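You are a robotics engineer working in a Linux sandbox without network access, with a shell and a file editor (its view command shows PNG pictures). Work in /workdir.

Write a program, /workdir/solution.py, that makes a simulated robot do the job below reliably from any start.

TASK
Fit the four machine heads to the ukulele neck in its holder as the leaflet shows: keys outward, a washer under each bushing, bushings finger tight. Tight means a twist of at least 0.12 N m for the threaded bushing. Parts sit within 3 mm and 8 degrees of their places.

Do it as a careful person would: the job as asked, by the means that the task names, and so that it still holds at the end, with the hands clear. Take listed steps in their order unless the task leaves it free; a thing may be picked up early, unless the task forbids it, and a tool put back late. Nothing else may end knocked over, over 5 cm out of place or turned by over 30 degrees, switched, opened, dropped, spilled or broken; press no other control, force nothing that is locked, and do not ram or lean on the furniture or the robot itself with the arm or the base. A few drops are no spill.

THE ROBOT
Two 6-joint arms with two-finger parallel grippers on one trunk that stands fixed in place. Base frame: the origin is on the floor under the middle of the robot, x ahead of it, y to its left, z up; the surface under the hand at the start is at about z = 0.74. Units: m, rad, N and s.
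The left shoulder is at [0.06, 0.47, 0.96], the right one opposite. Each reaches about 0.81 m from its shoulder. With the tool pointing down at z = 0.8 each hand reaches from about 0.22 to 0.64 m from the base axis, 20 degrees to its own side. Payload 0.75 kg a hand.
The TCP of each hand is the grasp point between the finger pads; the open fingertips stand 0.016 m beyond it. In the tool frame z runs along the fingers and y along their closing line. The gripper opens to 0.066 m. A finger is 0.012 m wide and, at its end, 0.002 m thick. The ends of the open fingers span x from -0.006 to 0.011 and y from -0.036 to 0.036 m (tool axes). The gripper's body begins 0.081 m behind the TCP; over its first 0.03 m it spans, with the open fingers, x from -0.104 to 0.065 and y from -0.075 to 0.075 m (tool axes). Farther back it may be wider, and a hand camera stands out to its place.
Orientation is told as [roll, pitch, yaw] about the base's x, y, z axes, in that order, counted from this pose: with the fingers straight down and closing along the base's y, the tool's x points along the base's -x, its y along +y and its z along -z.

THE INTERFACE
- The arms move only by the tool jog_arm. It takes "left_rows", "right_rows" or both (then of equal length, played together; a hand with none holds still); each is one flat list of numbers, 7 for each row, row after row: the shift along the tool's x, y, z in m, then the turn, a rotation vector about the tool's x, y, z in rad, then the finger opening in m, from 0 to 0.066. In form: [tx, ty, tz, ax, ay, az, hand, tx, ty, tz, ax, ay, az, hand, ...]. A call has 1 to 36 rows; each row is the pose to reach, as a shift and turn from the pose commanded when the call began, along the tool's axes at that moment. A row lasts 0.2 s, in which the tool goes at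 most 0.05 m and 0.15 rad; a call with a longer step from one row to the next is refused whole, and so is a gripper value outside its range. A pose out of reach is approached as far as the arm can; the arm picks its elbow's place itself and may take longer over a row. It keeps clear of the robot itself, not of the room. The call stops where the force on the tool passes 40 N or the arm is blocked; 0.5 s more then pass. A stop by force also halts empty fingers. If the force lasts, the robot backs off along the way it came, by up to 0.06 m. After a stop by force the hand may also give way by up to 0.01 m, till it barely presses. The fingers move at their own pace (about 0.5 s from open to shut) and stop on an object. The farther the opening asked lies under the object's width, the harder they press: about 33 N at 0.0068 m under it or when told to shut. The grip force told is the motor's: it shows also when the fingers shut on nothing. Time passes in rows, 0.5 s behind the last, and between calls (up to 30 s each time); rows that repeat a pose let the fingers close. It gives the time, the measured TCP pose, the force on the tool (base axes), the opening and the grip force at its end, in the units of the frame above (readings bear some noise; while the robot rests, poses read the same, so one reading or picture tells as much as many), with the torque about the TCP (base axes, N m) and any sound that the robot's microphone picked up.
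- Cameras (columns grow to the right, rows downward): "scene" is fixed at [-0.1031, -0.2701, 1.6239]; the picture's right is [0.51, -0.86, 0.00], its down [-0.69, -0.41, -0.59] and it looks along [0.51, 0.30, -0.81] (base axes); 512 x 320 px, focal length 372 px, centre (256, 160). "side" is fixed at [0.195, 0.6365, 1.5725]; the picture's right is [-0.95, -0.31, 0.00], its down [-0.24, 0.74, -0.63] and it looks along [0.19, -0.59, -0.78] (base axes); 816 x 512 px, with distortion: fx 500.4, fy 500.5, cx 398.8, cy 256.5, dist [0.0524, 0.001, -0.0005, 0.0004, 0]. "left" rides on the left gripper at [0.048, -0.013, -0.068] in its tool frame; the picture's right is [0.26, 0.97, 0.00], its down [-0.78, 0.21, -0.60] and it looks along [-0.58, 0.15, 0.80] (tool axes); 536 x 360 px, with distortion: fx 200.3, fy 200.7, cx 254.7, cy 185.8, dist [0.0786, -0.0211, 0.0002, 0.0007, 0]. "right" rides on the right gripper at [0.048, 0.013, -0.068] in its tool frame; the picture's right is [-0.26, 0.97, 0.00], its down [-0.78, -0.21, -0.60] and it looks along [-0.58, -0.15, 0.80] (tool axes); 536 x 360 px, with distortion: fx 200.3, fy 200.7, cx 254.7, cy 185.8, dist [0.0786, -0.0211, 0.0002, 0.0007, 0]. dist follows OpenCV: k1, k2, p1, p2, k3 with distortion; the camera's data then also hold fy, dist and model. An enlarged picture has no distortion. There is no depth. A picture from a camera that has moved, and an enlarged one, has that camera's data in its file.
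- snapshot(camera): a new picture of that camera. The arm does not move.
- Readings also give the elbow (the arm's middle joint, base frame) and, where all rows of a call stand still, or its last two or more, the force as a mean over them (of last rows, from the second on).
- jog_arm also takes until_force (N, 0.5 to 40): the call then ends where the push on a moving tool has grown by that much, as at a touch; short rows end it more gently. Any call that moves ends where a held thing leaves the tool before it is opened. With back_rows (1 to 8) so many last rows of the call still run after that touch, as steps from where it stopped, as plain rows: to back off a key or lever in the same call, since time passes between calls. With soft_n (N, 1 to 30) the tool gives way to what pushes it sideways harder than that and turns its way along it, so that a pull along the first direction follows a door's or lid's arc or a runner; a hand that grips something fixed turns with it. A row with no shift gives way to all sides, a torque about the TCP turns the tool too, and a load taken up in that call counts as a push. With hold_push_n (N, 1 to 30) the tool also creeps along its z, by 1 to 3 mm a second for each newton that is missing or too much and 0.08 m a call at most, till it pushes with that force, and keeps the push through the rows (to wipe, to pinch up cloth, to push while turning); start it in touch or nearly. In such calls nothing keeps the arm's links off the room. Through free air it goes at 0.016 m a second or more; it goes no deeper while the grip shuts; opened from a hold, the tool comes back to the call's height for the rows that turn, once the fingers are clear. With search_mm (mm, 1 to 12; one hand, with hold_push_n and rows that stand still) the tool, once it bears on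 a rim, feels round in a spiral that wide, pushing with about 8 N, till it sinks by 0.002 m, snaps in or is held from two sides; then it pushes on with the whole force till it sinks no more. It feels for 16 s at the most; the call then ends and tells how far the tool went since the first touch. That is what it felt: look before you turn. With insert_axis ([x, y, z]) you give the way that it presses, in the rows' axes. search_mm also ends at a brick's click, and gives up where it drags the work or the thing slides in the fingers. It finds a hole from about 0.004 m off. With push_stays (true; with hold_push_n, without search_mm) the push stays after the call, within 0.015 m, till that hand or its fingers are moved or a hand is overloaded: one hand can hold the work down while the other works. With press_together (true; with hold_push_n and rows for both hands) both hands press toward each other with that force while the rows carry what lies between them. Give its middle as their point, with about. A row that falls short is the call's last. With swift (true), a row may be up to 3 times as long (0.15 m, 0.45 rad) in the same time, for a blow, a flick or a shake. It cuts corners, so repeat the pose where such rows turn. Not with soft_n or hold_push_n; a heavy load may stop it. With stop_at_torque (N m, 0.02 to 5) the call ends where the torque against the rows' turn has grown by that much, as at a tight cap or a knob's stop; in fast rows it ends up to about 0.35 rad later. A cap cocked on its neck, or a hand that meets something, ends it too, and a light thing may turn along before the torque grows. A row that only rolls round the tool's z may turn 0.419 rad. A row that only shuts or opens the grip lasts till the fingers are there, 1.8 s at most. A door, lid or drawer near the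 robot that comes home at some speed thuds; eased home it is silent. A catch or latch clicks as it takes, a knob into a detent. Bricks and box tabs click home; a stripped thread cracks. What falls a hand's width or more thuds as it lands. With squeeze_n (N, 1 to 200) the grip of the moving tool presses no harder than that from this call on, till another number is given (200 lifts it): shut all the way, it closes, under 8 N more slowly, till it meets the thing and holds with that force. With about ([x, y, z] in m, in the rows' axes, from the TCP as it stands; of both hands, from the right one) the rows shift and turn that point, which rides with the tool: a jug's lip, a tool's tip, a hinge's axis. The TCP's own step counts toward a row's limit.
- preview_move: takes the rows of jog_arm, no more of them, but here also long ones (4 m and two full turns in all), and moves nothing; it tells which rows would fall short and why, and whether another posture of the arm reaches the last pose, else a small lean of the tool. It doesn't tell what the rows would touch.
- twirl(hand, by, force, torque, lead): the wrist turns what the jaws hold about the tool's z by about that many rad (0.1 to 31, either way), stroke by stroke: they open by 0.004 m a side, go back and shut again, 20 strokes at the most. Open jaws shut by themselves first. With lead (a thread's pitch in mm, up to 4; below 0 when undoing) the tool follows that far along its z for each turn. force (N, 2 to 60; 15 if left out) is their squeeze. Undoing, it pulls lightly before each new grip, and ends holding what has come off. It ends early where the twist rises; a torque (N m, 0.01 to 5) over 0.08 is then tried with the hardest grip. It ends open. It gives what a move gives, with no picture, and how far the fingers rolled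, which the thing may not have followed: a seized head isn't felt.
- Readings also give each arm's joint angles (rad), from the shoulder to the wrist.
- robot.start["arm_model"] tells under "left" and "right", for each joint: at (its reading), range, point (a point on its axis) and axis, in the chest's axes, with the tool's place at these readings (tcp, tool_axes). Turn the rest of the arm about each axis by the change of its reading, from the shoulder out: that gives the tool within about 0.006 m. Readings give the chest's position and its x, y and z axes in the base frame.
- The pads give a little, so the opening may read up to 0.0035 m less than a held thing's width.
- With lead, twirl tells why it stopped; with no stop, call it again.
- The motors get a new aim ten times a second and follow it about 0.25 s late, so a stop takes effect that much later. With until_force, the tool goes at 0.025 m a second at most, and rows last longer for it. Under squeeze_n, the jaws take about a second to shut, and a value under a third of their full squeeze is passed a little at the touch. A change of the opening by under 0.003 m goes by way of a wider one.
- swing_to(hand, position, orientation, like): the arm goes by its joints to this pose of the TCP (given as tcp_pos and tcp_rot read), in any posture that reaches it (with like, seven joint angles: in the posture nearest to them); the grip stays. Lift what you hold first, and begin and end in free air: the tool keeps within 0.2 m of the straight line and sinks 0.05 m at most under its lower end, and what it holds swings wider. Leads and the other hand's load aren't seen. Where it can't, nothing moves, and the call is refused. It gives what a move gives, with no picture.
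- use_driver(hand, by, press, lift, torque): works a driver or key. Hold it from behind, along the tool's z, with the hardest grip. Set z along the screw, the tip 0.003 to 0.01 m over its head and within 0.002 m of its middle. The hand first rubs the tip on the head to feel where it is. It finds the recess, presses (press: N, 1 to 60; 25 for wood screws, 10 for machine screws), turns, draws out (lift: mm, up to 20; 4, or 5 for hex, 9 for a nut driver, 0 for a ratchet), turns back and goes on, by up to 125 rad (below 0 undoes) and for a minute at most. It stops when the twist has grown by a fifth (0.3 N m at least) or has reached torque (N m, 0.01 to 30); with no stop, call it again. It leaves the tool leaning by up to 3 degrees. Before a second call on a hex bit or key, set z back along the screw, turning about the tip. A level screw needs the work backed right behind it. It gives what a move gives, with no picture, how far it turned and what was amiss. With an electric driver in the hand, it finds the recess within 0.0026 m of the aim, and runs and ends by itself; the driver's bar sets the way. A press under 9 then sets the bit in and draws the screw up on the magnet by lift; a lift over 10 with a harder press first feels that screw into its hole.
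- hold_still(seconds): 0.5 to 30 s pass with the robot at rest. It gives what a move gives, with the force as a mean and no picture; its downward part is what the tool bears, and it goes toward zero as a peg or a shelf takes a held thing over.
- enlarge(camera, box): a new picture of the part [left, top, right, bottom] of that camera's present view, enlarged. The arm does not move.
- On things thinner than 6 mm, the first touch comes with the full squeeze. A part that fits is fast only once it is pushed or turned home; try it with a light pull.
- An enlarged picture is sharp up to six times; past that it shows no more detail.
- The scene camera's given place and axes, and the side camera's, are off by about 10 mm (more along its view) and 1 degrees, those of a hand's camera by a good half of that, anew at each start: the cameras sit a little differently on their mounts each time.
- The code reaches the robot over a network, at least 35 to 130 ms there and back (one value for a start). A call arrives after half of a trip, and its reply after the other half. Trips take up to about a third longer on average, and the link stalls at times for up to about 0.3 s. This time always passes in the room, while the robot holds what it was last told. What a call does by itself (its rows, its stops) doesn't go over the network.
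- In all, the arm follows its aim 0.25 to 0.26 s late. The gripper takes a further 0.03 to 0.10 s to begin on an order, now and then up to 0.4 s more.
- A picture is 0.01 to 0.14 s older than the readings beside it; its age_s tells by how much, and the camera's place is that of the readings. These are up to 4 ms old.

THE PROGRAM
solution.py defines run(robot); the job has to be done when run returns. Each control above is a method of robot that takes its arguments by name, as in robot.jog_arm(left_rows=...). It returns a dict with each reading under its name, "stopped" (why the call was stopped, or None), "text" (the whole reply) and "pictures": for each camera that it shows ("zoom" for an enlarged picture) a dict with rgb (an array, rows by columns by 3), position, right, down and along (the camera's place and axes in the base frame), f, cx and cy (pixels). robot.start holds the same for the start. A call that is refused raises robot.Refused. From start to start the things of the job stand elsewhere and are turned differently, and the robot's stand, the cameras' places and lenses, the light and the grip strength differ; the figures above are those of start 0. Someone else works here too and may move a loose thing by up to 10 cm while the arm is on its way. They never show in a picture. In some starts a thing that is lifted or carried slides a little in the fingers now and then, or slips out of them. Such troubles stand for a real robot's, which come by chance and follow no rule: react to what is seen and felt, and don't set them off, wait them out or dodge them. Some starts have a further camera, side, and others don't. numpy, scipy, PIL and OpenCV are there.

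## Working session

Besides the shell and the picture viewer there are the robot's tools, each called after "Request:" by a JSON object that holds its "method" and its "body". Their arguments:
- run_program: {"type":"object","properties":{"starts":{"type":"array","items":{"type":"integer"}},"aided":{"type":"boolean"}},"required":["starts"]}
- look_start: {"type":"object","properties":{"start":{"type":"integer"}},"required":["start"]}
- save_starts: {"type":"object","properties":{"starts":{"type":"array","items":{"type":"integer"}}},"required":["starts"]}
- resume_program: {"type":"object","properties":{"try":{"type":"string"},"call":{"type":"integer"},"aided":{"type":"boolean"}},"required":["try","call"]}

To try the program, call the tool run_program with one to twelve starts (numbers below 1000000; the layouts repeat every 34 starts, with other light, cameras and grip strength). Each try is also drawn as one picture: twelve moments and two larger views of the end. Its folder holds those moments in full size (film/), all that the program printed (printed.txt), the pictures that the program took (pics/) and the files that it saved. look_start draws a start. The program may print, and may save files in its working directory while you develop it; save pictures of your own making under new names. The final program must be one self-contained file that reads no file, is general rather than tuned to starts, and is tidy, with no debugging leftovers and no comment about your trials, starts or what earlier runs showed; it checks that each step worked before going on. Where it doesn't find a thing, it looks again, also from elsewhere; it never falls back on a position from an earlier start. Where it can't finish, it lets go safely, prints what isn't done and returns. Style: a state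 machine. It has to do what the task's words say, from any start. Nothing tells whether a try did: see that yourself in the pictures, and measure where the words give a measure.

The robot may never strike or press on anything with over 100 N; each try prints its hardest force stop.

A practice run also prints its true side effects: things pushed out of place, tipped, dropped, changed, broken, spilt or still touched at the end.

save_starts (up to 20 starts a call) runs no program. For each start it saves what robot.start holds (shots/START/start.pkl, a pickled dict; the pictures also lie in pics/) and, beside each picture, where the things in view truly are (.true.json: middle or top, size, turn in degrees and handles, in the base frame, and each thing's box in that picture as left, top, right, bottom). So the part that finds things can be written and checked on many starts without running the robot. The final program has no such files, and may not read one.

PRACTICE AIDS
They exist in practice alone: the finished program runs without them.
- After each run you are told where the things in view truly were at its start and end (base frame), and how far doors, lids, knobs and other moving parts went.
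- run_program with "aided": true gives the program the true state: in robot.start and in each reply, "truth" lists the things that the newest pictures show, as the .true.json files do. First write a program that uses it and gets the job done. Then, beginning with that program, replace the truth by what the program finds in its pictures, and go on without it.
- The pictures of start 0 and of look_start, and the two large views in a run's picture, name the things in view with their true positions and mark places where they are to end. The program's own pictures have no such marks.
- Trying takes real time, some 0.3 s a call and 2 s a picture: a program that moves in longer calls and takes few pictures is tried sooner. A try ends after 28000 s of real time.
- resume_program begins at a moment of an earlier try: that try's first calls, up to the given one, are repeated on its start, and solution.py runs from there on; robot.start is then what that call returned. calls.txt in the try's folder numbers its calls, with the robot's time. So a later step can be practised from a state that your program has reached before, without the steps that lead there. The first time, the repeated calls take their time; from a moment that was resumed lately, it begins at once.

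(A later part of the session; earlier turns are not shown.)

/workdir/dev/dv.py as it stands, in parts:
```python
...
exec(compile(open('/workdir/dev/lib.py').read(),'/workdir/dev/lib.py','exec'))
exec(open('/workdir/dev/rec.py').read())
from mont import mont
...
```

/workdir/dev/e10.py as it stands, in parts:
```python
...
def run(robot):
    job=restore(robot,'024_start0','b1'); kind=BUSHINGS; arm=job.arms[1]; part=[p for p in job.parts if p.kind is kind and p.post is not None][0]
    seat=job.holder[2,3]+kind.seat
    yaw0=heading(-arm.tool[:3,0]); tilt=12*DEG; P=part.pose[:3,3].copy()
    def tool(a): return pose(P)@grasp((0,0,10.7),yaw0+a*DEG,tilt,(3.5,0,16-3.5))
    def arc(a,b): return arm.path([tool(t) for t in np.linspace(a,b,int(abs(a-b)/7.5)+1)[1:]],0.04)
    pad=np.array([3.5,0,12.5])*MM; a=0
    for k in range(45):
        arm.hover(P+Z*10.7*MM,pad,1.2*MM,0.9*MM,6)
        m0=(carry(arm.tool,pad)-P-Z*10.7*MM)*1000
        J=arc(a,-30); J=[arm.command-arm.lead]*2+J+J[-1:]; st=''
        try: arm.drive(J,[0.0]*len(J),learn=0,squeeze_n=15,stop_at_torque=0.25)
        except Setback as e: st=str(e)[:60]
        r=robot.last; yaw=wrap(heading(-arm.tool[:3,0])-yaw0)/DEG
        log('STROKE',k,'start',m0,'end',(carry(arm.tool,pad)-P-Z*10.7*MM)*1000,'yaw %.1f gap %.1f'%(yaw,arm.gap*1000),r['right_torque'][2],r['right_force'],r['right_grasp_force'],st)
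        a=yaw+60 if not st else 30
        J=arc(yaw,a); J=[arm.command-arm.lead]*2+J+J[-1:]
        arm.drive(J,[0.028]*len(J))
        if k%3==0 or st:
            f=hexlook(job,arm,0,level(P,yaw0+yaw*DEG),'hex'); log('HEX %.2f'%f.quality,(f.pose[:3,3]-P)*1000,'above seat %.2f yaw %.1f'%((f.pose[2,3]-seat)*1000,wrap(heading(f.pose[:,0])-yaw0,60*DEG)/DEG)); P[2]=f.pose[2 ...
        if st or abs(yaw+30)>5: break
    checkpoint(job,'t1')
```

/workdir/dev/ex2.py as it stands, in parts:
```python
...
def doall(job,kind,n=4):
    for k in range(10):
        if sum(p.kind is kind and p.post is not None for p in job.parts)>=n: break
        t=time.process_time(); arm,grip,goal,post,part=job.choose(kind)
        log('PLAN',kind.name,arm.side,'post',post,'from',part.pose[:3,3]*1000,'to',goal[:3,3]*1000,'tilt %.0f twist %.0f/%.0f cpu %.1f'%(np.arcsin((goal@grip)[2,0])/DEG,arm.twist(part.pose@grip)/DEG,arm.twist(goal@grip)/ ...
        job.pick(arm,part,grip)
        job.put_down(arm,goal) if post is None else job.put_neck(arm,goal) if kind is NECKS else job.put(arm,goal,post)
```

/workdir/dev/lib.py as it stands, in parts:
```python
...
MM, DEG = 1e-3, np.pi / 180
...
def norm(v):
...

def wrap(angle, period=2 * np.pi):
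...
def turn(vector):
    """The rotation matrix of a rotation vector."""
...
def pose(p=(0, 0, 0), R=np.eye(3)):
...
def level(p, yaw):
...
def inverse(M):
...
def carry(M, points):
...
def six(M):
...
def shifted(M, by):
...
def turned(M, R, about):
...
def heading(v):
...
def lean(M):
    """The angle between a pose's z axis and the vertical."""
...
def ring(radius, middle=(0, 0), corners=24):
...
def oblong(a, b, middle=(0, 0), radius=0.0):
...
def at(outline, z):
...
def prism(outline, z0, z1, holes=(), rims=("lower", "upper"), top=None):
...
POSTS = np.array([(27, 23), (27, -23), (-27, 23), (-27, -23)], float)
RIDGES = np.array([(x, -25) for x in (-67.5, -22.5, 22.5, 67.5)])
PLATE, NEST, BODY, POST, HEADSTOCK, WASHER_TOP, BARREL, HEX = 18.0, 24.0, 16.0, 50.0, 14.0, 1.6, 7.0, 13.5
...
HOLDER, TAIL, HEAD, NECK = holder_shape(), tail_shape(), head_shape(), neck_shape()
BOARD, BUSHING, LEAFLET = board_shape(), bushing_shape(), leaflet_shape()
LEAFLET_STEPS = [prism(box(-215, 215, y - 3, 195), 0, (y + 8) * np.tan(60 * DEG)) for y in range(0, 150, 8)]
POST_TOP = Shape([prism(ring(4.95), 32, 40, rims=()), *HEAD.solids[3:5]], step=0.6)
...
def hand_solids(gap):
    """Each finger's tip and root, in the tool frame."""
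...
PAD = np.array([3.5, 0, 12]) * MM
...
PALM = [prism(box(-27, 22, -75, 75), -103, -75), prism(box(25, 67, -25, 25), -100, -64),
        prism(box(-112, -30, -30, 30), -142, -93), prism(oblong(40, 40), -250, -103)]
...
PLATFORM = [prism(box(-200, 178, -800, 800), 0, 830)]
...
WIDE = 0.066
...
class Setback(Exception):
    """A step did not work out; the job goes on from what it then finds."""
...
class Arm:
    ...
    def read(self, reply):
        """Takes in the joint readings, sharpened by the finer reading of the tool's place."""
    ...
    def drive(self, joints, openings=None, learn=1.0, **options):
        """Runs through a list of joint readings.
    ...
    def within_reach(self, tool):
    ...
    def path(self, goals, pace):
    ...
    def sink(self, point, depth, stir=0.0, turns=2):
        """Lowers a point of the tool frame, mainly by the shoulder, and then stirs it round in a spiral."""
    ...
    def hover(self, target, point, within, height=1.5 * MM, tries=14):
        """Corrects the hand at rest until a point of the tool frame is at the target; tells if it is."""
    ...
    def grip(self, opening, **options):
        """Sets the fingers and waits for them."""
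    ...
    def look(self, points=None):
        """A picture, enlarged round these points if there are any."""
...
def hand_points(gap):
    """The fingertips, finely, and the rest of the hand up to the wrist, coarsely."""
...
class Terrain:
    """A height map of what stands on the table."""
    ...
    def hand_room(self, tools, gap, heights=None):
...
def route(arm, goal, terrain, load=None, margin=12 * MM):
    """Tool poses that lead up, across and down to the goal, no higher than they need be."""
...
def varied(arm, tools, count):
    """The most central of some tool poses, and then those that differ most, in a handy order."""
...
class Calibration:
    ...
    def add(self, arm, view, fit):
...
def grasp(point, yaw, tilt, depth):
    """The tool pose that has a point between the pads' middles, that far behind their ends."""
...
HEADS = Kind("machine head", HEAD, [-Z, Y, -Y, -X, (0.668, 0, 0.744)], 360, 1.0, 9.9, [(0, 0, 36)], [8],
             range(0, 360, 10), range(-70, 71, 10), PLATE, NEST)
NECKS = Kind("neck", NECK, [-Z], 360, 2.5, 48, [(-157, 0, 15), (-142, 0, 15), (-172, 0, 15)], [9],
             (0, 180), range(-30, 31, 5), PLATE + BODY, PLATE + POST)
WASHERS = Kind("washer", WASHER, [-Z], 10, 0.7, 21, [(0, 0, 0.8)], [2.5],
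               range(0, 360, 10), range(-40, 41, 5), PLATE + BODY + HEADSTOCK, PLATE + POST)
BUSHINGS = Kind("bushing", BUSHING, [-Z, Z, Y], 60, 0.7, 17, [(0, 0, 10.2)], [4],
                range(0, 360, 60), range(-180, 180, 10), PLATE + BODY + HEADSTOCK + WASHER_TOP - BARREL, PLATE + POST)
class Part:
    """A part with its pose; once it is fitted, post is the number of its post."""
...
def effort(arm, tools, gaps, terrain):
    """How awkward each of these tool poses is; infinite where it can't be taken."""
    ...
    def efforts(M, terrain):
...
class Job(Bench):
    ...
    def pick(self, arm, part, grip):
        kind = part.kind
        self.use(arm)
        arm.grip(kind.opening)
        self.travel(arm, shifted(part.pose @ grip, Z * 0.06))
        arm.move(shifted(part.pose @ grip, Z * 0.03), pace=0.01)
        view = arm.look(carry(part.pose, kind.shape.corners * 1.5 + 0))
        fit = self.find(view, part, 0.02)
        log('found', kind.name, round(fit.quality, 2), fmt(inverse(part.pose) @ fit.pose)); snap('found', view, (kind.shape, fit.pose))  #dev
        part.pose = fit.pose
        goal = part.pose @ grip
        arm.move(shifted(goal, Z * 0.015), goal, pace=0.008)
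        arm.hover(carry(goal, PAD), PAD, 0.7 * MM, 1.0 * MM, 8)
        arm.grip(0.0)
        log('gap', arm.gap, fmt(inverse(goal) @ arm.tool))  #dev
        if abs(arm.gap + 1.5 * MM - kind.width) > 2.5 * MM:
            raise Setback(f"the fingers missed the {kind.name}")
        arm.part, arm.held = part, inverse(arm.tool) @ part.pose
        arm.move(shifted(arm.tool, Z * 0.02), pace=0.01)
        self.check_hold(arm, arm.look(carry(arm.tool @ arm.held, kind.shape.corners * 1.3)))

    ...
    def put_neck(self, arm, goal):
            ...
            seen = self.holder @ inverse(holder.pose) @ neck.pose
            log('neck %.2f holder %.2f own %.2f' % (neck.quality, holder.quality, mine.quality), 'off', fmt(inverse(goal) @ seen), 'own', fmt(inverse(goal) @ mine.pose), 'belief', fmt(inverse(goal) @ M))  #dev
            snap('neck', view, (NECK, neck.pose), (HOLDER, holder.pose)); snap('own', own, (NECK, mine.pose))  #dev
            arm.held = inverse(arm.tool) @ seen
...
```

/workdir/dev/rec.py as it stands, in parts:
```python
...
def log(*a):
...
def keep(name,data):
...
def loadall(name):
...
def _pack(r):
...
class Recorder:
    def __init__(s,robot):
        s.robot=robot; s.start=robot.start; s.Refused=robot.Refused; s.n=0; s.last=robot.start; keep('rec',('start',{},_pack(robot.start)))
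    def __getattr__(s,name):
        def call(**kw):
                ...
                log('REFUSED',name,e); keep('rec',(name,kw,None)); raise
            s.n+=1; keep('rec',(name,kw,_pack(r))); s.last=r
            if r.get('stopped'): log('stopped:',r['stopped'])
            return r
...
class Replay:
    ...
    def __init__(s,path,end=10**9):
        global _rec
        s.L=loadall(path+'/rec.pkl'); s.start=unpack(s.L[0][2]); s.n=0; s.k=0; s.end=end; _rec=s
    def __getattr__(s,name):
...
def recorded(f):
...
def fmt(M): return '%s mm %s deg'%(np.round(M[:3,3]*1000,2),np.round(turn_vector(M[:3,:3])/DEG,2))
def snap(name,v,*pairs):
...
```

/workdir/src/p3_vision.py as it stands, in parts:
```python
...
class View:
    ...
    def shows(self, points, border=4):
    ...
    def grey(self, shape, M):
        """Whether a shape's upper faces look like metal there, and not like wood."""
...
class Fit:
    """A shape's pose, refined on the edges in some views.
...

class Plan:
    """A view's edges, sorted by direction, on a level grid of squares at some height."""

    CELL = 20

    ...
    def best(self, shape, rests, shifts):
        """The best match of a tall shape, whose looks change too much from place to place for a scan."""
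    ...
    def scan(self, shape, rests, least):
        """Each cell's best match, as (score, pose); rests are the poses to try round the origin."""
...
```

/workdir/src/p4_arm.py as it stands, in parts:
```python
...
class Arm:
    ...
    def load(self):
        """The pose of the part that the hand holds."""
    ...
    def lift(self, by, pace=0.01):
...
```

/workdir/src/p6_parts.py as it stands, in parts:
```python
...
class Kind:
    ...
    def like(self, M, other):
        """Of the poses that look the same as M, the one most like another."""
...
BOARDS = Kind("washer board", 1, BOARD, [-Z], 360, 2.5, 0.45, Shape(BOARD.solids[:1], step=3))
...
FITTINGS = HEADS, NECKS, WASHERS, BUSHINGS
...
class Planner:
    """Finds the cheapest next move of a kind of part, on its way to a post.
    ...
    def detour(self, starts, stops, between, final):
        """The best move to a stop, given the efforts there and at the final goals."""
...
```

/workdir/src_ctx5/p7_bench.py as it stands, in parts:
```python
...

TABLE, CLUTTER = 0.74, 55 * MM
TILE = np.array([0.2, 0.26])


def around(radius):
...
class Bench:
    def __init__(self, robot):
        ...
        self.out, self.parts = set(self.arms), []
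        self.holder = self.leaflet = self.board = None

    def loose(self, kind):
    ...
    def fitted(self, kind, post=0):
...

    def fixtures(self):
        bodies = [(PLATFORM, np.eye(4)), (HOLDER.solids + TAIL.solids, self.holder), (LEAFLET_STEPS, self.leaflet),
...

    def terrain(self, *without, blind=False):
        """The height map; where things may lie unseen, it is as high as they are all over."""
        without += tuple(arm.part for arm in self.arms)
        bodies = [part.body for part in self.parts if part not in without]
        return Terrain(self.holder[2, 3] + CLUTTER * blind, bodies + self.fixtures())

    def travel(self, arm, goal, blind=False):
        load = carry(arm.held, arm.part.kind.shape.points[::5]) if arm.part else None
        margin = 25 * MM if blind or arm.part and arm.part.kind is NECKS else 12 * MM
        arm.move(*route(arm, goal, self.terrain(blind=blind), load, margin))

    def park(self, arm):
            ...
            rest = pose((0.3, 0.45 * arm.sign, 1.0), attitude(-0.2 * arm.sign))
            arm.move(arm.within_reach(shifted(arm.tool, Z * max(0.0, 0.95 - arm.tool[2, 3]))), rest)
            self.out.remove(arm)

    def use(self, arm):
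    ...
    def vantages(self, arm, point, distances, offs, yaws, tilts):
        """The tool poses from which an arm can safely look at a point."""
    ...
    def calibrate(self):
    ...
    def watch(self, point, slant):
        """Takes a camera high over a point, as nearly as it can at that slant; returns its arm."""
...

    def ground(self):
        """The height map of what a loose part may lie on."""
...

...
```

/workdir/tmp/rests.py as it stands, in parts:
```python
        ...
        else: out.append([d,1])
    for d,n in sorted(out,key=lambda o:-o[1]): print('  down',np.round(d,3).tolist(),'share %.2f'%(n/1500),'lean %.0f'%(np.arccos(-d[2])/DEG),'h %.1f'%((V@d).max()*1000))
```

```bash
cd /workdir && python3 - <<'E'
p='/workdir/src/p7_bench.py'; s=open(p).read()
s=s.replace('''TABLE, CLUTTER = 0.74, 55 * MM
TILE = np.array([0.2, 0.26])
''','''TABLE, CLUTTER = 0.74, 55 * MM
# Half the size of the patch of table that one picture is searched in.
TILE = np.array([0.075, 0.115])
''')
s=s.replace("        self.holder = self.leaflet = self.board = None\n","        self.holder = self.leaflet = None\n        self.surveys = 0\n")
a=s.index("    def fixtures("); b=s.index("    def travel(")
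s=s[:a]+'''    def missing(self, kinds):
        return [kind for kind in kinds if sum(part.kind is kind for part in self.parts) < kind.count]

    def terrain(self, *without, blind=False):
        """The height map; where things may lie unseen, it is as high as they are all over."""
        without += tuple(arm.part for arm in self.arms)
        bodies = [(PLATFORM, np.eye(4)), (HOLDER.solids + TAIL.solids, self.holder), (LEAFLET_STEPS, self.leaflet)]
        return Terrain(self.holder[2, 3] + CLUTTER * blind, bodies + [p.body for p in self.parts if p not in without])

'''+s[b:]
s=s.replace("        arm.move(*route(arm, goal, self.terrain(blind=blind), load, margin))","        arm.move(*route(arm, goal, self.terrain(blind=blind), load, margin))")
s=s.replace("            arm.move(arm.within_reach(shifted(arm.tool, Z * max(0.0, 0.95 - arm.tool[2, 3]))), rest)","            arm.move(arm.within_reach(shifted(arm.tool, Z * max(0.0, 0.95 - arm.tool[2, 3]))), rest)")
a=s.index("    def ground(")
s=s[:a]+'''    def ground(self, *without):
        """The height map of what a loose part may lie on."""
        return self.terrain(*without, *(part for part in self.parts if part.post is None and part.kind.small))

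    def spot(self, view, kind, middle, half, ground, floor=0.0):
        """The good fits of a kind of thing in a patch of the table, at about some height over it."""
        eye, floor, fits = view.camera[:3, 3], ground.table + floor, []
        rises = np.unique(ground.heights[abs(ground.heights - floor) < 0.03]) - floor
        plane = Plan(view, middle[:2] - half, middle[:2] + half, floor + kind.outline.middle[2], kind.grain,
                     90 if kind.small else 200)
        for lies in kind.lies:
            for score, match in plane.scan(kind.outline, [shifted(M, Z * floor) for M in lies], 0.36)[:5]:
                if kind.small and not view.grey(kind.shape, match):
                    continue
                ray, points = (eye - match[:3, 3]) / (eye[2] - match[2, 3]), carry(match, kind.shape.points[::3])
                points[:, :2] += 0.3 * (carry(match, kind.shape.middle) - points)[:, :2]
                fits += [kind.fit(view, shifted(match, ray * rise)) for rise in rises
                         if abs(ground.above(points + ray * rise, ground.heights).min()) < 1.5 * MM]
        return [fit for fit in fits if fit.merit > 0.85 * kind.least]

    def blockers(self, *without):
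        return [(LEAFLET_STEPS[::3], self.leaflet)] + [p.body for p in self.parts if p.kind.small and p not in without]

    def examine(self, arm, part):
        """Takes a close look at a thing that is thought to lie there and corrects its pose; tells if it's there."""
        kind = part.kind
        view = arm.look(part.middle + (carry(part.pose, kind.shape.corners) - part.middle) * 1.15 if not kind.small
                        else part.middle + around(kind.shape.size + 0.012))
        view.blockers += self.blockers(part)
        ground = self.ground(part)
        floor = carry(part.pose, kind.shape.corners)[:, 2].min() - ground.table
        fits = [kind.fit(view, part.pose @ level((0, 0, 0), yaw)) for yaw in (0, np.pi)[:1 + (kind is BOARDS)]]
        fit = max(fits + self.spot(view, kind, part.middle, 19 * kind.grain, ground, floor), key=lambda fit: fit.evidence)
        log('examine', kind.name, 'merit %.2f len %.0f lean %.0f' % (fit.merit, fit.length * 1000, lean(fit.pose) / DEG), part.middle * 1000, fmt(inverse(part.pose) @ kind.like(fit.pose, part.pose)), [(round(lean(f.pose) / DEG), round(float(f.merit), 2)) for f in fits + self.spot(view, kind, part.middle, 19 * kind.grain, ground, floor)] if kind is BUSHINGS else ''); snap('examine', view, (kind.shape, fit.pose))  #dev
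        if fit.merit < kind.least or fit.length < 4 * kind.shape.size:
            return False
        part.pose = kind.like(fit.pose, part.pose)
        return True

    def take_stock(self, arm, view, kinds, point, half, floors=(0.0,)):
        """Adds the things of some kinds that a view shows round a point, if a close look bears them out."""
        view.blockers.append(self.blockers()[0])
        ground, hand = self.ground(), view.blockers[:1]
        fits = [fit for kind in kinds for floor in floors for fit in self.spot(view, kind, point, half, ground, floor)]
        tried = []
        for fit in sorted(fits, key=lambda fit: -fit.evidence):
            part, view.blockers = Part(fit.kind, fit.pose), hand + self.blockers()
            rivals = [other for other in self.parts if other.kind.small] + [p for p in tried if p.kind is part.kind]
            if (part.kind.small and any(norm((other.middle - part.middle)[:2]) < 0.012 for other in rivals)
                    or not part.kind.small and not self.missing([part.kind])
                    or view.shows(carry(part.pose, part.kind.shape.points)).mean() < 0.75):
                continue
            tried.append(part)
            log('candidate', part.kind.name, 'merit %.2f lean %.0f' % (fit.merit, lean(fit.pose) / DEG))  #dev
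            if self.examine(arm, part):
                self.parts.append(part)

    def find_large(self):
        """Looks for the washer board and the neck."""
        for slant, (x, y) in itertools.product((12, 28), ((0.3, -0.16), (0.3, 0.2), (0.4, 0), (0.45, -0.24), (0.42, 0.3))):
            point, kinds = np.array([x, y, self.holder[2, 3]]), self.missing((BOARDS, NECKS))
            arm = kinds and self.watch(point, slant * DEG)
            if arm:
                self.take_stock(arm, arm.look(), kinds, point + [0.04, -0.07 * (y > 0), 0], np.array([0.2, 0.25]))
        for kind in self.missing((BOARDS, NECKS)):
            raise Setback(f"the {kind.name} wasn't found")

    def sweep(self, slant, again):
        """Looks for small parts all over the table, patch by patch.

        A second sweep reaches farther, looks on top of the holder too, and ends once all are found.
        """
        side, point = 0.08 * again, self.holder[:3, 3]
        unseen = np.mgrid[0.19:0.78:0.02, -0.38 - side:0.34 + side:0.02, point[2]:point[2] + 1].reshape(3, -1).T
        terrain = self.terrain()
        unseen = unseen[terrain.above(unseen, terrain.heights) > (-0.07 if again else -0.03)]
        while len(unseen) and (self.missing(FITTINGS) or not again):
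            together = (abs(unseen[:, None, :2] - unseen[:, :2]) < TILE).all(2)
            nearest = norm(unseen - point).argmin()
            patch = together[(together.sum(1) * together[nearest]).argmax()]
            point = unseen[patch].mean(0)
            arm = self.watch(point, slant)
            if arm:
                view = arm.look(point + at(oblong(*TILE / MM + 15), 10))
                room = (unseen[:, None] + around(0.016)).reshape(-1, 3)
                seen = view.shows(room).reshape(len(unseen), -1).all(1) & (abs(unseen - point)[:, :2] < TILE + 0.03).all(1)
                patch = seen if (seen & patch).sum() > patch.sum() / 4 else seen | patch
                log('tile', point, arm.side, round(view.f), patch.sum(), len(unseen)); snap('tile', view)  #dev
                self.take_stock(arm, view, (HEADS, BUSHINGS, WASHERS), point, TILE + 0.035, (0.0, 0.045)[:1 + again])
            unseen = unseen[~patch]

    def survey(self):
        """Finds all loose things anew."""
        self.parts = [part for part in self.parts if part.post is not None]
        self.find_large()
        for again in (False, True):
            self.sweep((12, 28, 20, 4)[self.surveys % 4] * DEG, again)
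            self.surveys += 1
        log('STOCK', [(p.kind.name, np.round(p.middle * 1000).astype(int).tolist(), round(lean(p.pose) / DEG)) for p in self.parts if p.post is None])  #dev

    def stops(self, kind, steepest):
        """Poses in which a part may be put down: washers on the board's ridges, the others on the free table."""
        board, terrain = self.loose(BOARDS)[0], self.terrain()
        if kind is WASHERS:
            ridges = [board.pose @ pose(point) for point in at(RIDGES, 18)]
            return [level(M[:3, 3], yaw) for M in ridges for yaw in np.arange(0, 360, 10) * DEG
                    if not any(part.kind.small and norm(part.middle - M[:3, 3]) < 0.025 and part not in self.in_hand()
                               for part in self.parts)]
        free = (terrain.heights <= terrain.table + MM).astype(np.uint8)
        clear = cv2.distanceTransform(free, cv2.DIST_L2, 5) * terrain.GRAIN
        grid = np.mgrid[0.25:0.56:0.01, board.pose[1, 3] - 0.05:0.37:0.01].reshape(2, -1).T
        room = clear[tuple(np.round((grid - terrain.LOW) / terrain.GRAIN).astype(int).T)] - kind.shape.size - 0.015
        merit, spots = np.where(room > 0, np.minimum(room, 0.035) - 0.15 * norm(grid - [0.33, 0]), -np.inf), []
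        while len(spots) < 7 and merit.max() > -np.inf:
            spots.append(np.r_[grid[merit.argmax()], terrain.table])
            merit[norm(grid - spots[-1][:2]) < 0.07] = -np.inf
        rests = [shifted(rest, -carry(rest, kind.shape.middle) * [1, 1, 0]) for rest in kind.rests if lean(rest) < steepest]
        return [level(spot, yaw) @ rest for spot in spots for rest in rests for yaw in np.arange(0, 360, 30) * DEG]

    def in_hand(self):
        return [arm.part for arm in self.arms if arm.part]
'''
s=s.replace("        without += tuple(arm.part for arm in self.arms)\n","        without += tuple(self.in_hand())\n")
open(p,'w').write(s)
p='/workdir/src/p3_vision.py'; s=open(p).read()
s=s.replace('''class Plan:
    """A view's''','''def best_fit(view, shape, guesses, enough, *options):
    """The best fit from some first guesses; it stops at one whose merit is enough."""
    fits = []
    for guess in guesses:
        fits.append(Fit([view], shape, guess, *options))
        if fits[-1].merit > enough:
            break
    return max(fits, key=lambda fit: fit.merit)


class Plan:
    """A view's''')
open(p,'w').write(s)
E
cat > src/p8_job.py <<'E'
# ---------------------------------------------------------------------------------------------
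# Handling: what one hand does with one part
# ---------------------------------------------------------------------------------------------

# For turning a bushing: the squeeze, the opening between strokes, and the opening that shows
# that the hexagon has stood still and forced the fingers apart, which takes over 0.2 N m.
SQUEEZE, LOOSE, FORCED = 20, 28 * MM, 17.5 * MM


def spanner(point, yaw, tilt):
    """The tool pose that grips the hexagon of a bushing at that point, just clear of the washer."""
    return pose(point) @ grasp((0, 0, BARREL + 1 + 4 * np.cos(tilt) + 5 * abs(np.sin(tilt))), yaw, tilt, 4)


class Hands(Bench):
    def seat(self, kind, post):
        """The pose of a part that is fitted right."""
        if kind is NECKS:
            return self.holder @ pose(Z * kind.seat)
        return self.holder @ level((*POSTS[post] * MM, kind.seat), np.sign(POSTS[post][1]) * np.pi / 2)

    def assembly(self, *without):
        return [part.body for part in self.parts if part.post is not None and part not in without]

    # Looking

    def check_hold(self, arm, view=None):
        """Measures how the part sits in the fingers; returns the angle by which that has changed."""
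        kind, tool = arm.part.kind, arm.tool
        view = view or arm.look(carry(arm.load, kind.shape.middle + (kind.shape.corners - kind.shape.middle) * 1.5))
        slides = sorted(itertools.product((0, -4, 4), (0, 4, 8, -4), (0, -15, 15, -35, 35)), key=lambda s: norm(s * np.array([4, 4, 1])))
        guesses = (shifted(turned(arm.load, turn(tool[:3, 1] * angle * DEG * (1 if kind.small else 0.15)), carry(tool, PAD)),
                           tool[:3, :3] @ [x, 0, z] * MM) for x, z, angle in slides)
        spread = [2 * MM, 1 * MM, 1.5 * MM, 1 * DEG, 4 * DEG, 3 * DEG]
        reaches = [2.5, 2, 1.5, 1, 0.7, 0.5, 0.5] if kind.small else [5, 4, 3, 2, 1.5, 1, 1]
        fit = best_fit(view, kind.shape, guesses, 0.5, spread, reaches, tool[:3, :3])
        log('inhand', kind.name, 'merit %.2f' % fit.merit, arm.gap, fmt(inverse(arm.load) @ fit.pose)); snap('inhand', view, (kind.shape, fit.pose))  #dev
        if fit.merit < 0.36:
            raise Setback(f"the {kind.name} isn't seen in the fingers")
        change, arm.held = norm(six(inverse(arm.load) @ fit.pose)[3:]), inverse(tool) @ fit.pose
        view.blockers.append((kind.shape.solids, fit.pose))
        return change

    def sight_seat(self, arm, kind, post):
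        """Where the camera sees a part's seat to be, and a close view of it."""
        seat, reaches = self.seat(kind, post), [3, 2, 1.5, 1, 0.7, 0.5, 0.5]
        points = carry(seat, around(0.045))
        view = arm.look(np.vstack([points, carry(arm.load, kind.shape.corners)]) if arm.part else points)
        if arm.part and self.check_hold(arm, view) > 6 * DEG:
            raise Setback(f"the {kind.name} has turned in the fingers")
        neck, head = self.fitted(NECKS), self.fitted(HEADS, post)
        shape, M = (HOLDER, self.holder) if kind is HEADS else (NECK, neck.pose)
        held = view.blockers[:]
        view.blockers += self.assembly(neck) + [(HEAD.solids, seat)] * (kind is HEADS and not arm.part)
        fit = Fit([view], shape, M, [1.5 * MM] * 3 + [0.4 * DEG] * 3, [4] + reaches)
        log('base', 'merit %.2f len %.2f' % (fit.merit, fit.length), fmt(inverse(M) @ fit.pose)); snap('base', view, (shape, fit.pose))  #dev
        if fit.merit < 0.3:
            raise Setback(f"the {kind.name}'s place isn't seen")
        seat = carry(fit.pose @ inverse(M), seat[:3, 3])
        if kind is HEADS:
            view.blockers = held + self.assembly(head) + [(HOLDER.solids[:1], fit.pose)]
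            return seat, view
        view = arm.look(seat + np.vstack([around(0.014), around(0.007) + Z * kind.entry]))
        view.blockers = held
        guess = pose(seat + Z * (kind.entry - POST * MM))
        top = Fit([view], POST_TOP, guess, [1 * MM, 1 * MM, 0.1 * MM] + [0.1 * DEG] * 3, [2.5, 2, 1.5, 1, 0.7, 0.5, 0.4])
        log('post', 'merit %.2f len %.3f' % (top.merit, top.length), (top.pose - guess)[:3, 3] * 1000); snap('post', view, (POST_TOP, top.pose))  #dev
        if top.merit > 0.3:
            seat = seat + (top.pose - guess)[:3, 3]
        view.blockers.append(([prism(ring(4.95), 36, POST)], top.pose))
        return seat, view

    def sight_fitted(self, arm, part, post):
        """Looks for a part at a post. Returns its pose and its offset from its seat, or None."""
        kind = part.kind
        seat, view = self.sight_seat(arm, kind, post)
        yaw = heading((part.pose if kind is BUSHINGS else self.seat(kind, post))[:, 0])
        heights = np.clip(part.pose[2, 3] - self.seat(kind, post)[2, 3], 0, 7 * MM), 0, 3 * MM, 6 * MM
        guesses = (level(seat + Z * height, yaw + spin * DEG) for height in heights
                   for spin in ((0, 20, -20) if kind is BUSHINGS else (0,)))
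        fit = best_fit(view, kind.shape, guesses, 0.58, [1 * MM] * 2 + [3 * MM, 2 * DEG, 2 * DEG, 10 * DEG],
                       [3, 2.5, 2, 1.5, 1, 0.7, 0.5])
        offset = fit.pose[:3, 3] - seat
        log('fitted', kind.name, post, 'merit %.2f' % fit.merit, offset * 1000, 'lean %.1f yaw %.1f' % (lean(fit.pose) / DEG, wrap(heading(fit.pose[:, 0]) - yaw) / DEG)); snap('fitted', view, (kind.shape, fit.pose))  #dev
        return (fit.pose, offset) if fit.merit > kind.least * 0.9 else None

    def judge(self, arm, part, post):
        """Looks whether a part sits right at a post, and notes it. Tells if it is seen there at all."""
        kind, seen = part.kind, self.sight_fitted(arm, part, post)
        if seen:
            M, offset = seen
            sits = norm(offset[:2]) < 2.5 * MM and offset[2] < (8.5 if kind is BUSHINGS else 2.2) * MM and lean(M) < 5 * DEG
            part.pose, part.post = pose(self.seat(kind, post)[:3, 3] + offset, M[:3, :3]), post if sits else None
            part.tight = part.tight and sits and offset[2] < 1.5 * MM
        return bool(seen)

    # Picking up and putting down

    def pick_up(self, arm, part, grip):
        kind = part.kind
        self.use(arm)
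        arm.grip(kind.opening, squeeze_n=200)
        for _ in range(3):
            self.travel(arm, shifted(part.pose @ grip, Z * 0.04), blind=norm(arm.tool[:3, 3] - part.middle) > 0.1)
            expected = part.pose @ grip
            if not self.examine(arm, part):
                self.parts.remove(part)
                raise Setback(f"the {kind.name} is no longer there")
            goal, terrain = part.pose @ grip, self.terrain(part)
            if np.isinf(effort(arm, goal[None], (kind.opening, kind.width), terrain, 6 * MM)[0]):
                raise Setback(f"the {kind.name} doesn't lie as it seemed to")
            if norm((goal - expected)[:3, 3]) < 5 * MM:
                break
        # Where the fingertips have next to no room, they feel for the ground.
        above = 2.5 * MM * (kind is WASHERS and terrain.hand_room(goal, kind.width, terrain.heights) < 1.5 * MM)
        arm.move(shifted(goal, Z * 0.02), shifted(goal, Z * above), pace=0.008)
        arm.hover(carry(goal, PAD) + Z * above, PAD, 0.7 * MM, 1.0 * MM, 8)
        if above:
            arm.sink(PAD, 5 * MM)
        arm.grip(0.0)
        log('gap', arm.gap, fmt(inverse(goal) @ arm.tool))  #dev
        if not -3.5 * MM < arm.gap - kind.width < 2.5 * MM:
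            arm.grip(kind.opening)
            self.parts.remove(part)
            raise Setback(f"the fingers missed the {kind.name}")
        arm.part, arm.held, arm.picked_at = part, inverse(arm.tool) @ part.pose, goal
        arm.held[1, 3] -= carry(arm.held, carry(grip, PAD))[1]
        arm.lift(0.02)
        self.check_hold(arm)

    def bring(self, arm, goal, height, pace=0.008, **options):
        """Moves the held part in a straight line to some height over a pose."""
        arm.move(shifted(goal, Z * height) @ inverse(arm.held), pace=pace, **options)

    def carry_over(self, arm, goal, height):
        self.use(arm)
        self.travel(arm, shifted(goal, Z * height) @ inverse(arm.held))

    def let_go(self, arm):
        part = arm.part
        part.pose, arm.part = arm.load, None
        arm.grip(part.kind.opening)
        arm.lift(0.025, 0.008)
        return part

    def put_down(self, arm, goal):
        kind = arm.part.kind
        self.carry_over(arm, goal, 0.03)
        self.bring(arm, goal, 0.012)
        view = arm.look(carry(goal, around(0.07 if kind is WASHERS else kind.shape.size * 1.6)))
        if self.check_hold(arm, view) > 6 * DEG:
            raise Setback(f"the {kind.name} has turned in the fingers")
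        if kind is WASHERS:
            board = self.loose(BOARDS)[0]
            view.blockers += self.blockers(arm.part)
            fit = Fit([view], BOARD, board.pose, [2 * MM] * 2 + [1 * MM, 0.004, 0.004, 0.02], [4, 3, 2, 1.5, 1, 0.7, 0.7])
            log('board', 'merit %.2f' % fit.merit, fmt(inverse(board.pose) @ fit.pose)); snap('board', view, (BOARD, fit.pose))  #dev
            if fit.merit > 0.3:
                goal = pose((fit.pose @ inverse(board.pose) @ goal)[:3, 3], goal[:3, :3])
        self.bring(arm, goal, 2.5 * MM, 0.005)
        arm.hover(goal[:3, 3] + Z * 2 * MM, arm.held[:3, 3], 0.8 * MM, 1 * MM, 8)
        arm.sink(arm.held[:3, 3], 3.5 * MM)
        log('down', fmt(inverse(goal) @ arm.load))  #dev
        self.let_go(arm).pose = goal

    def put_back(self, arm):
        """Lets go, low over the place that it came from, of a part whose pose in the fingers isn't known."""
        if arm.gap > 1 * MM:
            self.travel(arm, shifted(arm.picked_at, Z * 0.04))
            arm.move(shifted(arm.picked_at, Z * 0.006), pace=0.005, learn=0)
        self.parts.remove(self.let_go(arm))

    # Fitting

    def enter(self, arm, goal, post):
        """Brings the held part past the entry of its place; returns its seat as seen."""
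        kind = arm.part.kind
        self.carry_over(arm, goal, kind.entry + 0.025)
        for attempt in range(12):
            if attempt % 3 == 0:
                self.bring(arm, goal, kind.entry + (8 if kind is HEADS else 16) * MM)
                seat = pose(self.sight_seat(arm, kind, post)[0], goal[:3, :3])
            aim = shifted(seat, (attempt > 1) * 0.6 * MM * np.array([np.cos(2.4 * attempt), np.sin(2.4 * attempt), 0]))
            self.bring(arm, aim, kind.entry + 3 * MM, 0.005)
            arm.hover(aim[:3, 3] + Z * (kind.entry + 2.5 * MM), arm.held[:3, 3], 0.5 * MM)
            before = (arm.load - seat)[:3, 3] * 1000  #dev
            arm.sink(arm.held[:3, 3], 10 * MM)
            log('SUNK', kind.name, arm.side, post, attempt, 'tilt %.0f' % (np.arccos(-arm.tool[2, 2]) / DEG), before, (arm.load - seat)[:3, 3] * 1000, 'in' if arm.load[2, 3] - seat[2, 3] < kind.entry - 3.2 * MM else 'BLOCKED')  #dev
            if arm.load[2, 3] - seat[2, 3] < kind.entry - 3.2 * MM:
                return seat
            arm.lift(0.011, 0.004)
        raise Setback(f"the {kind.name} doesn't go in")

    def fit_part(self, arm, goal, post):
        kind = arm.part.kind
        seat = self.enter(arm, goal, post)
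        if kind is WASHERS:
            # It is let go well centred, for the bushing to pass through, with the fingertips just clear.
            height = 2 * MM - carry(inverse(arm.held), hand_points(round(kind.width, 3))[0])[:, 2].min()
            self.bring(arm, seat, height, 0.005)
            arm.hover(seat[:3, 3] + Z * height, arm.held[:3, 3], 0.8 * MM)
            seat[:3, 3] = self.sight_seat(arm, kind, post)[0]
            arm.hover(seat[:3, 3] + Z * height, arm.held[:3, 3], 0.3 * MM)
        elif kind is BUSHINGS:
            self.bring(arm, seat, 4.5 * MM, 0.003, learn=0)
        log('release', (arm.load - seat)[:3, 3] * 1000)  #dev
        part = self.let_go(arm)
        part.pose = shifted(self.seat(kind, post), Z * 6 * MM * (kind is BUSHINGS))
        part.pose[:3, :3] = goal[:3, :3]
        if not self.judge(arm, part, post):
            self.parts.remove(part)
        if part.post is None:
            raise Setback(f"the {kind.name} doesn't sit right")

    def sight_neck(self, watcher, arm, guess):
        """The neck's pose, as the other hand's camera sees it over the holder."""
        view = watcher.look(np.vstack([carry(guess, NECK.solids[0].corners), carry(self.holder, HOLDER.solids[1].corners)]))
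        view.blockers.append((hand_solids(arm.gap) + PALM, arm.tool))
        neck = Fit([view], NECK, guess, [3 * MM] * 3 + [1 * DEG] * 3, [6, 5, 4, 3, 2, 1.5, 1, 0.7, 0.7])
        view.blockers += [(NECK.solids, neck.pose)] + self.assembly(self.fitted(NECKS))
        holder = Fit([view], HOLDER, self.holder, [1.5 * MM] * 3 + [0.3 * DEG] * 3, [3, 2, 1.5, 1, 0.7, 0.7])
        seen = self.holder @ inverse(holder.pose) @ neck.pose
        log('neck %.2f holder %.2f' % (neck.merit, holder.merit), 'off', fmt(inverse(self.seat(NECKS, 0)) @ seen), 'from guess', fmt(inverse(guess) @ seen)); snap('neck', view, (NECK, neck.pose), (HOLDER, holder.pose))  #dev
        if min(neck.merit, holder.merit) < 0.3:
            raise Setback("the neck isn't seen over the holder")
        return seen

    def fit_neck(self, arm, goal):
        watcher, entry = self.arms[1 - self.arms.index(arm)], NECKS.entry
        self.carry_over(arm, goal, entry + 0.025)
        self.bring(arm, goal, entry + 0.01)
        self.check_hold(arm)
        point = goal[:3, 3] + Z * 0.02
        tools = self.vantages(watcher, point, (0.2, 0.24), (14,), range(-40, 41, 10), range(0, 50, 5))
        tools = tools[(tools[:, :3, 3] - point) @ goal[:3, 0] > 0.04]
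        if not len(tools):
            raise Setback("the other hand can't watch the neck")
        self.out.add(watcher)
        watcher.grip(WIDE)
        self.travel(watcher, tools[tools[:, 2, 2].argmin()], blind=True)
        for height in (entry + 5 * MM, entry + 4 * MM, entry - 6 * MM, 12 * MM, 12 * MM, 0.0):
            arm.held = inverse(arm.tool) @ self.sight_neck(watcher, arm, arm.load)
            self.bring(arm, goal, height, 0.004, learn=float(height > entry))
            if arm.load[2, 3] - goal[2, 3] > height + 5 * MM:
                raise Setback("the neck catches on the posts")
            if height > entry or height == 12 * MM:
                arm.hover(goal[:3, 3] + Z * height, arm.held[:3, 3], 0.6 * MM)
        arm.held = inverse(arm.tool) @ self.sight_neck(watcher, arm, arm.load)
        if arm.load[2, 3] - goal[2, 3] > 4.5 * MM:
            raise Setback("the neck catches on the heads")
        part = self.let_go(arm)
        part.pose = self.sight_neck(watcher, arm, goal)
        if norm((part.pose - goal)[:3, 3]) > 2.8 * MM or lean(part.pose) > 2 * DEG:
            raise Setback("the neck doesn't sit right")
        part.pose, part.post = level((*part.pose[:2, 3], goal[2, 3]), heading(part.pose[:, 0])), 0

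    # Screwing

    def room_to_turn(self, part):
        """The arm, the middle yaw and the tilt with which strokes of a sixth of a turn are easiest."""
        tilts, yaws = np.arange(-10, 56, 5) * DEG, np.arange(0, 360, 10) * DEG
        tools = np.array([[spanner(self.seat(BUSHINGS, part.post)[:3, 3], yaw, tilt) for yaw in yaws] for tilt in tilts])
        terrain = self.terrain(*(other for other in self.parts if other.kind.small and other.post == part.post))
        costs = np.array([effort(arm, tools, (LOOSE, BUSHINGS.width), terrain, 3 * MM) for arm in self.arms])
        costs = sum(np.roll(costs if abs(k) < 4 else np.minimum(costs, 20), k, axis=2) for k in range(-4, 5))
        if np.isinf(costs.min()):
            raise Setback("no hand has room to turn the bushing")
        arm, tilt, yaw = np.unravel_index(costs.argmin(), costs.shape)
        log('SPANNER', part.post, self.arms[arm].side, 'tilt', tilts[tilt] / DEG, 'yaw', yaws[yaw] / DEG, 'cost %.1f' % (costs.min() / 9))  #dev
        return self.arms[arm], yaws[yaw], tilts[tilt]

    def screw_down(self, part):
        """Turns a bushing, stroke by stroke, until it stands still on its seat and forces the fingers apart."""
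        arm, middle, tilt = self.room_to_turn(part)
        point, yaw, heights, forced = part.pose[:3, 3], middle, [], False

        def swing_round(to, opening, **options):
            nonlocal yaw
            yaws = np.linspace(yaw, to, int(abs(to - yaw) / (6.1 * DEG)) + 2)[1:]
            joints = arm.path([spanner(point, y, tilt) for y in yaws], 0.04)
            joints = [arm.command - arm.lead] * 2 * (opening != arm.opening) + joints + joints[-1:]
            arm.drive(joints, [opening] * len(joints), **options)
            yaw = to

        self.use(arm)
        arm.grip(LOOSE)
        self.travel(arm, shifted(spanner(point, yaw, tilt), Z * 0.03))
        while True:
            seen = self.sight_fitted(arm, part, part.post)
            if not seen:
                raise Setback("the bushing isn't seen on its post")
            point, height = seen[0][:3, 3], seen[1][2]
            part.pose = level(self.seat(BUSHINGS, part.post)[:3, 3] + Z * height, heading(seen[0][:, 0]))
            if forced and height < 1.3 * MM:
                break
            if len(heights) > 2 and heights[-3] - height < 0.8 * MM:
                raise Setback("the bushing doesn't go down")
            start = middle + 35 * DEG - (middle + 35 * DEG - heading(part.pose[:, 0])) % (60 * DEG)
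            if not heights:
                arm.move(spanner(point, yaw, tilt), pace=0.008)
            heights.append(height)
            for _ in range(7):
                swing_round(start, LOOSE)
                arm.hover(carry(spanner(point, yaw, tilt), PAD), PAD, 1.2 * MM, 0.9 * MM, 6)
                for end in (middle, middle - 30 * DEG):
                    if end < yaw:
                        swing_round(end, 0.0, learn=0, squeeze_n=SQUEEZE)
                        log('  stroke', 'gap %.1f' % (arm.gap * 1000), 'torque', _rec.last[arm.side + '_torque'][2], (carry(arm.tool, PAD) - carry(spanner(point, yaw, tilt), PAD)) * 1000, _rec.last.get('sound', '')) #dev
                        forced = arm.gap > FORCED
                    if forced:
                        break
                if forced:
                    break
                part.pose = turned(part.pose, turn(Z * (yaw - start)), part.pose[:3, 3])
                point, start = point - Z * (start - yaw) / (2 * np.pi) * MM, middle + 30 * DEG
            swing_round(middle, LOOSE)
        part.tight = True
        arm.lift(0.03)


# ---------------------------------------------------------------------------------------------
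# The job, as a state machine
# ---------------------------------------------------------------------------------------------

State = enum.Enum("State", "CALIBRATE SURVEY CHOOSE PICK PLACE TIGHTEN INSPECT RECOVER GIVE_UP FINISH")
# So many setbacks and regrasps may follow one another without a part getting fitted.
PATIENCE = 12


class Job(Hands):
    """Each state is a method that returns the next state."""

    def __init__(self, robot):
        super().__init__(robot)
        self.calibrated, self.move, self.inspected = False, None, HEADS
        self.tries, self.setbacks, self.best = 0, 0, 0

    def open_posts(self, kind):
        return [post for post in range(kind.count) if not self.fitted(kind, post)]

    def slack_bushings(self):
        return [part for part in self.parts if part.kind is BUSHINGS and part.post is not None and not part.tight]

    def stage(self):
        """The kind of part whose turn it is."""
        return next((kind for kind in FITTINGS if self.open_posts(kind)), None)

    def next_move(self, kind):
        """The best move toward the open post that is hardest to get at."""
        planner, options = Planner(self.arms, kind, self.setbacks), []
        starts = {part: planner.start(part, self.terrain(part)) for part in self.in_hand() or self.loose(kind)}
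        for post in self.open_posts(kind):
            yaws = np.arange(0, 360 if kind in (WASHERS, BUSHINGS) else 1, 10) * DEG
            goals = [self.seat(kind, post) @ level((0, 0, 0), yaw) for yaw in yaws]
            terrain = self.terrain(*self.loose(NECKS)) if kind is NECKS else self.terrain(self.fitted(HEADS, post))
            raised = shifted(np.array(goals), Z * 6 * MM * (kind in (WASHERS, BUSHINGS)))
            options.append((2 * planner.efforts(raised, terrain), goals, post))
        stops = between = None
        for final, goals, post in sorted(options, key=lambda option: -option[0][..., :-1].min()):
            move = planner.best(starts, goals, post, final)
            if move.cost > final.min() + 7:
                if stops is None:
                    steepest = max(lean(planner.holding.load if planner.holding else part.pose) for part in starts)
                    stops = self.stops(kind, steepest + 50 * DEG)
                    between = planner.efforts(stops, self.terrain()) if stops else None
                if stops:
                    move = min(move, planner.detour(starts, stops, between, final), key=lambda move: move.cost)
            if np.isfinite(move.cost):
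                return move
        return None

    def do_calibrate(self):
        self.calibrate()
        self.calibrated = True
        return State.SURVEY

    def do_survey(self):
        self.survey()
        return State.CHOOSE

    def do_choose(self):
        kind = self.stage()
        if self.slack_bushings():
            return State.TIGHTEN
        if kind is not self.inspected and kind is not WASHERS:
            return State.INSPECT
        if kind is None:
            return State.FINISH
        if not self.loose(kind):
            raise Setback(f"no {kind.name} was found")
        self.move = self.next_move(kind)
        if self.move is None:
            for arm in self.arms:
                if arm.part:
                    self.put_back(arm)
            raise Setback(f"no {kind.name} can be taken to its place")
        m = self.move; log('PLAN', kind.name, m.arm.side, 'post', m.post, 'cost %.1f' % m.cost, 'held' if m.arm.part else 'from %s lean %.0f tilt %.0f' % (m.part.middle * 1000, lean(m.part.pose) / DEG, np.arccos(-(m.part.pose @ m.grip)[2, 2]) / DEG), 'to', m.goal[:3, 3] * 1000, 'lean %.0f' % (lean(m.goal) / DEG))  #dev
        return State.PLACE if self.in_hand() else State.PICK

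    def do_pick(self):
        self.pick_up(self.move.arm, self.move.part, self.move.grip)
        return State.CHOOSE

    def do_place(self):
        _, part, arm, _, goal, post = self.move
        if post is None:
            self.tries += 1
            self.put_down(arm, goal)
        elif part.kind is NECKS:
            self.fit_neck(arm, goal)
        else:
            self.fit_part(arm, goal, post)
        return State.CHOOSE

    def do_tighten(self):
        self.screw_down(self.slack_bushings()[0])
        return State.CHOOSE

    def do_inspect(self):
        """Looks at what is uppermost at each post, and whether a lost part has landed there."""
        doubts = []
        for post in range(4):
            for kind in (BUSHINGS, WASHERS) if self.fitted(NECKS) else (HEADS,):
                part = self.fitted(kind, post)
                if part or kind is self.stage() and self.missing([kind]):
                    doubts.append((part or Part(kind, self.seat(kind, post)), post))
                if part:
                    break
        arm = self.arms[0]
        self.use(arm)
        arm.grip(WIDE)
        point = self.holder[:3, 3] + Z * 0.04
        tools = self.vantages(arm, point, (0.17,), (18,), range(-90, 91, 15), range(5, 41, 5))
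        for tool in varied(arm, tools, 3):
            self.travel(arm, tool, blind=True)
            for part, post in doubts[:]:
                known = part in self.parts
                if self.judge(arm, part, post) and (part.post is not None or not known):
                    doubts.remove((part, post))
                    self.parts += [part] * (not known)
            if not any(part in self.parts for part, _ in doubts):
                break
        self.parts = [part for part in self.parts if (part, part.post) not in doubts]
        self.inspected = self.stage()
        return State.SURVEY if self.inspected and self.missing([self.inspected]) else State.CHOOSE

    def do_recover(self):
        """Takes the hands out of the work, and finds out what they hold."""
        for arm in self.arms:
            if arm not in self.out:
                continue
            if not arm.part and arm.opening < 0.02:
                arm.grip(min(arm.gap + 0.012, WIDE))
            if not arm.part or arm.gap > 1 * MM:
                arm.lift(np.clip(0.86 - arm.tool[2, 3], 0.005, 0.045), 0.008)
            if arm.part:
                try:
                    self.check_hold(arm)
                except Setback:
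                    self.put_back(arm)
        if not self.calibrated:
            return State.CALIBRATE
        if self.in_hand():
            return State.CHOOSE
        if self.missing([BOARDS]):
            return State.SURVEY
        return State.INSPECT if self.missing([self.stage() or BUSHINGS]) or self.slack_bushings() else State.CHOOSE

    def do_give_up(self):
        for arm in self.arms:
            if arm.part:
                self.put_back(arm)
        return State.FINISH

    def do_finish(self):
        for arm in self.arms:
            if not arm.part and arm.opening < 0.02:
                arm.grip(LOOSE)
            self.park(arm)

    def run(self):
        state = State.CALIBRATE
        for _ in range(1000):
            log('STATE', state.name, 'time', _rec.time, 'cpu %.0f' % time.process_time())  #dev
            try:
                state = getattr(self, "do_" + state.name.lower())()
            except Setback as setback:
                print(f"{state.name.capitalize()}: {setback}.")
                log('SETBACK', setback)  #dev
                self.tries, self.setbacks = self.tries + 1, self.setbacks + 1
                state = {State.GIVE_UP: State.FINISH, State.FINISH: None}.get(state, State.RECOVER)
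            done = sum((part.post is not None) + part.tight for part in self.parts)
            if done > self.best:
                self.best, self.tries = done, 0
            if state is None:
                break
            if self.tries > PATIENCE and state is not State.FINISH:
                state = State.GIVE_UP
        left = [f"{kind.name}: {len(self.open_posts(kind))} not fitted" for kind in FITTINGS if self.open_posts(kind)]
        left += [f"bushing: {len(self.slack_bushings())} not tight"] * bool(self.slack_bushings())
        print("Not done - " + "; ".join(left) + "." if left else "Done: all parts are fitted and the bushings are tight.")


def run(robot):
    Job(robot).run()
E
cat > build.py <<'E'
"""build.py [final | dev | tail.py]: joins src/p*.py; dev and a tail add the recorder; final strips the #dev lines"""
import glob, sys
body=''.join(open(f).read().rstrip('\n')+'\n\n\n' for f in sorted(glob.glob('/workdir/src/p*.py'))).rstrip('\n')+'\n'
open('/workdir/dev/lib.py','w').write(body)
if len(sys.argv)>1:
    if sys.argv[1]=='final':
        body=''.join(l for l in body.splitlines(True) if not l.rstrip().endswith('#dev'))
    else:
        tail='' if sys.argv[1]=='dev' else open(sys.argv[1]).read()
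        body='import os\nos.environ["OMP_NUM_THREADS"]=os.environ["OPENBLAS_NUM_THREADS"]="1"\n'+body+'\n\n'+open('/workdir/dev/rec.py').read()+'\n\n'+tail+'\n\nrun=recorded(run)\n'
    open('/workdir/solution.py','w').write(body)
    import runpy; runpy.run_path('/workdir/solution.py')
E
python3 - <<'E'
p='/workdir/dev/rec.py'; s=open(p).read()
s=s.replace("s.n=0; s.last=robot.start;","s.n=0; s.time=0; s.last=robot.start;").replace("keep('rec',(name,kw,_pack(r))); s.last=r\n","keep('rec',(name,kw,_pack(r))); s.last=r; s.time=r.get('time',s.time)\n            for w in re.findall(r'[^.\\n]*(?:thud|crack|click|heard|sound)[^.\\n]*',r.get('text','')): log('SOUND',w)\n")
s=s.replace("s.n=0; s.k=0; s.end=end;","s.n=0; s.k=0; s.time=0; s.end=end;")
open(p,'w').write(s)
E
python3 build.py dev; python3 -c "
import pickle
st=pickle.load(open('/workdir/shots/0/start.pkl','rb')); print(st.keys()); print({k:(v if k!='rgb' else v.shape) for k,v in st['pictures']['left'].items()})"; python3 - <<'E'
exec(open('/workdir/dev/dv.py').read())
L=loadall('/workdir/runs/025_start0/rec.pkl'); print(L[98][0],L[98][2]['text']); print(L[98][2].keys())
E
```

```text
dict_keys(['stopped', 'text', 'time', 'left_tcp_pos', 'left_tcp_rot', 'left_force', 'left_torque', 'left_finger_gap', 'left_grasp_force', 'left_joint angles', 'left_elbow', 'right_tcp_pos', 'right_tcp_rot', 'right_force', 'right_torque', 'right_finger_gap', 'right_grasp_force', 'right_joint angles', 'right_elbow', 'chest position', 'chest axes', 'pictures', 'arm_model'])
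{'position': array([0.2344, 0.0463, 1.1103]), 'right': array([-0.2524,  0.9674,  0.0167]), 'down': array([0.7804, 0.1933, 0.5946]), 'along': array([ 0.572 ,  0.1631, -0.8038]), 'f': 200.3, 'cx': 254.7, 'cy': 185.8, 'fy': 200.7, 'dist': array([ 0.0786, -0.0211,  0.0002,  0.0007,  0.    ]), 'model': 'radial', 'age_s': 0.025, 'rgb': (360, 536, 3)}Traceback (most recent call last):
  File "<stdin>", line 2, in <module>
IndexError: list index out of range
```

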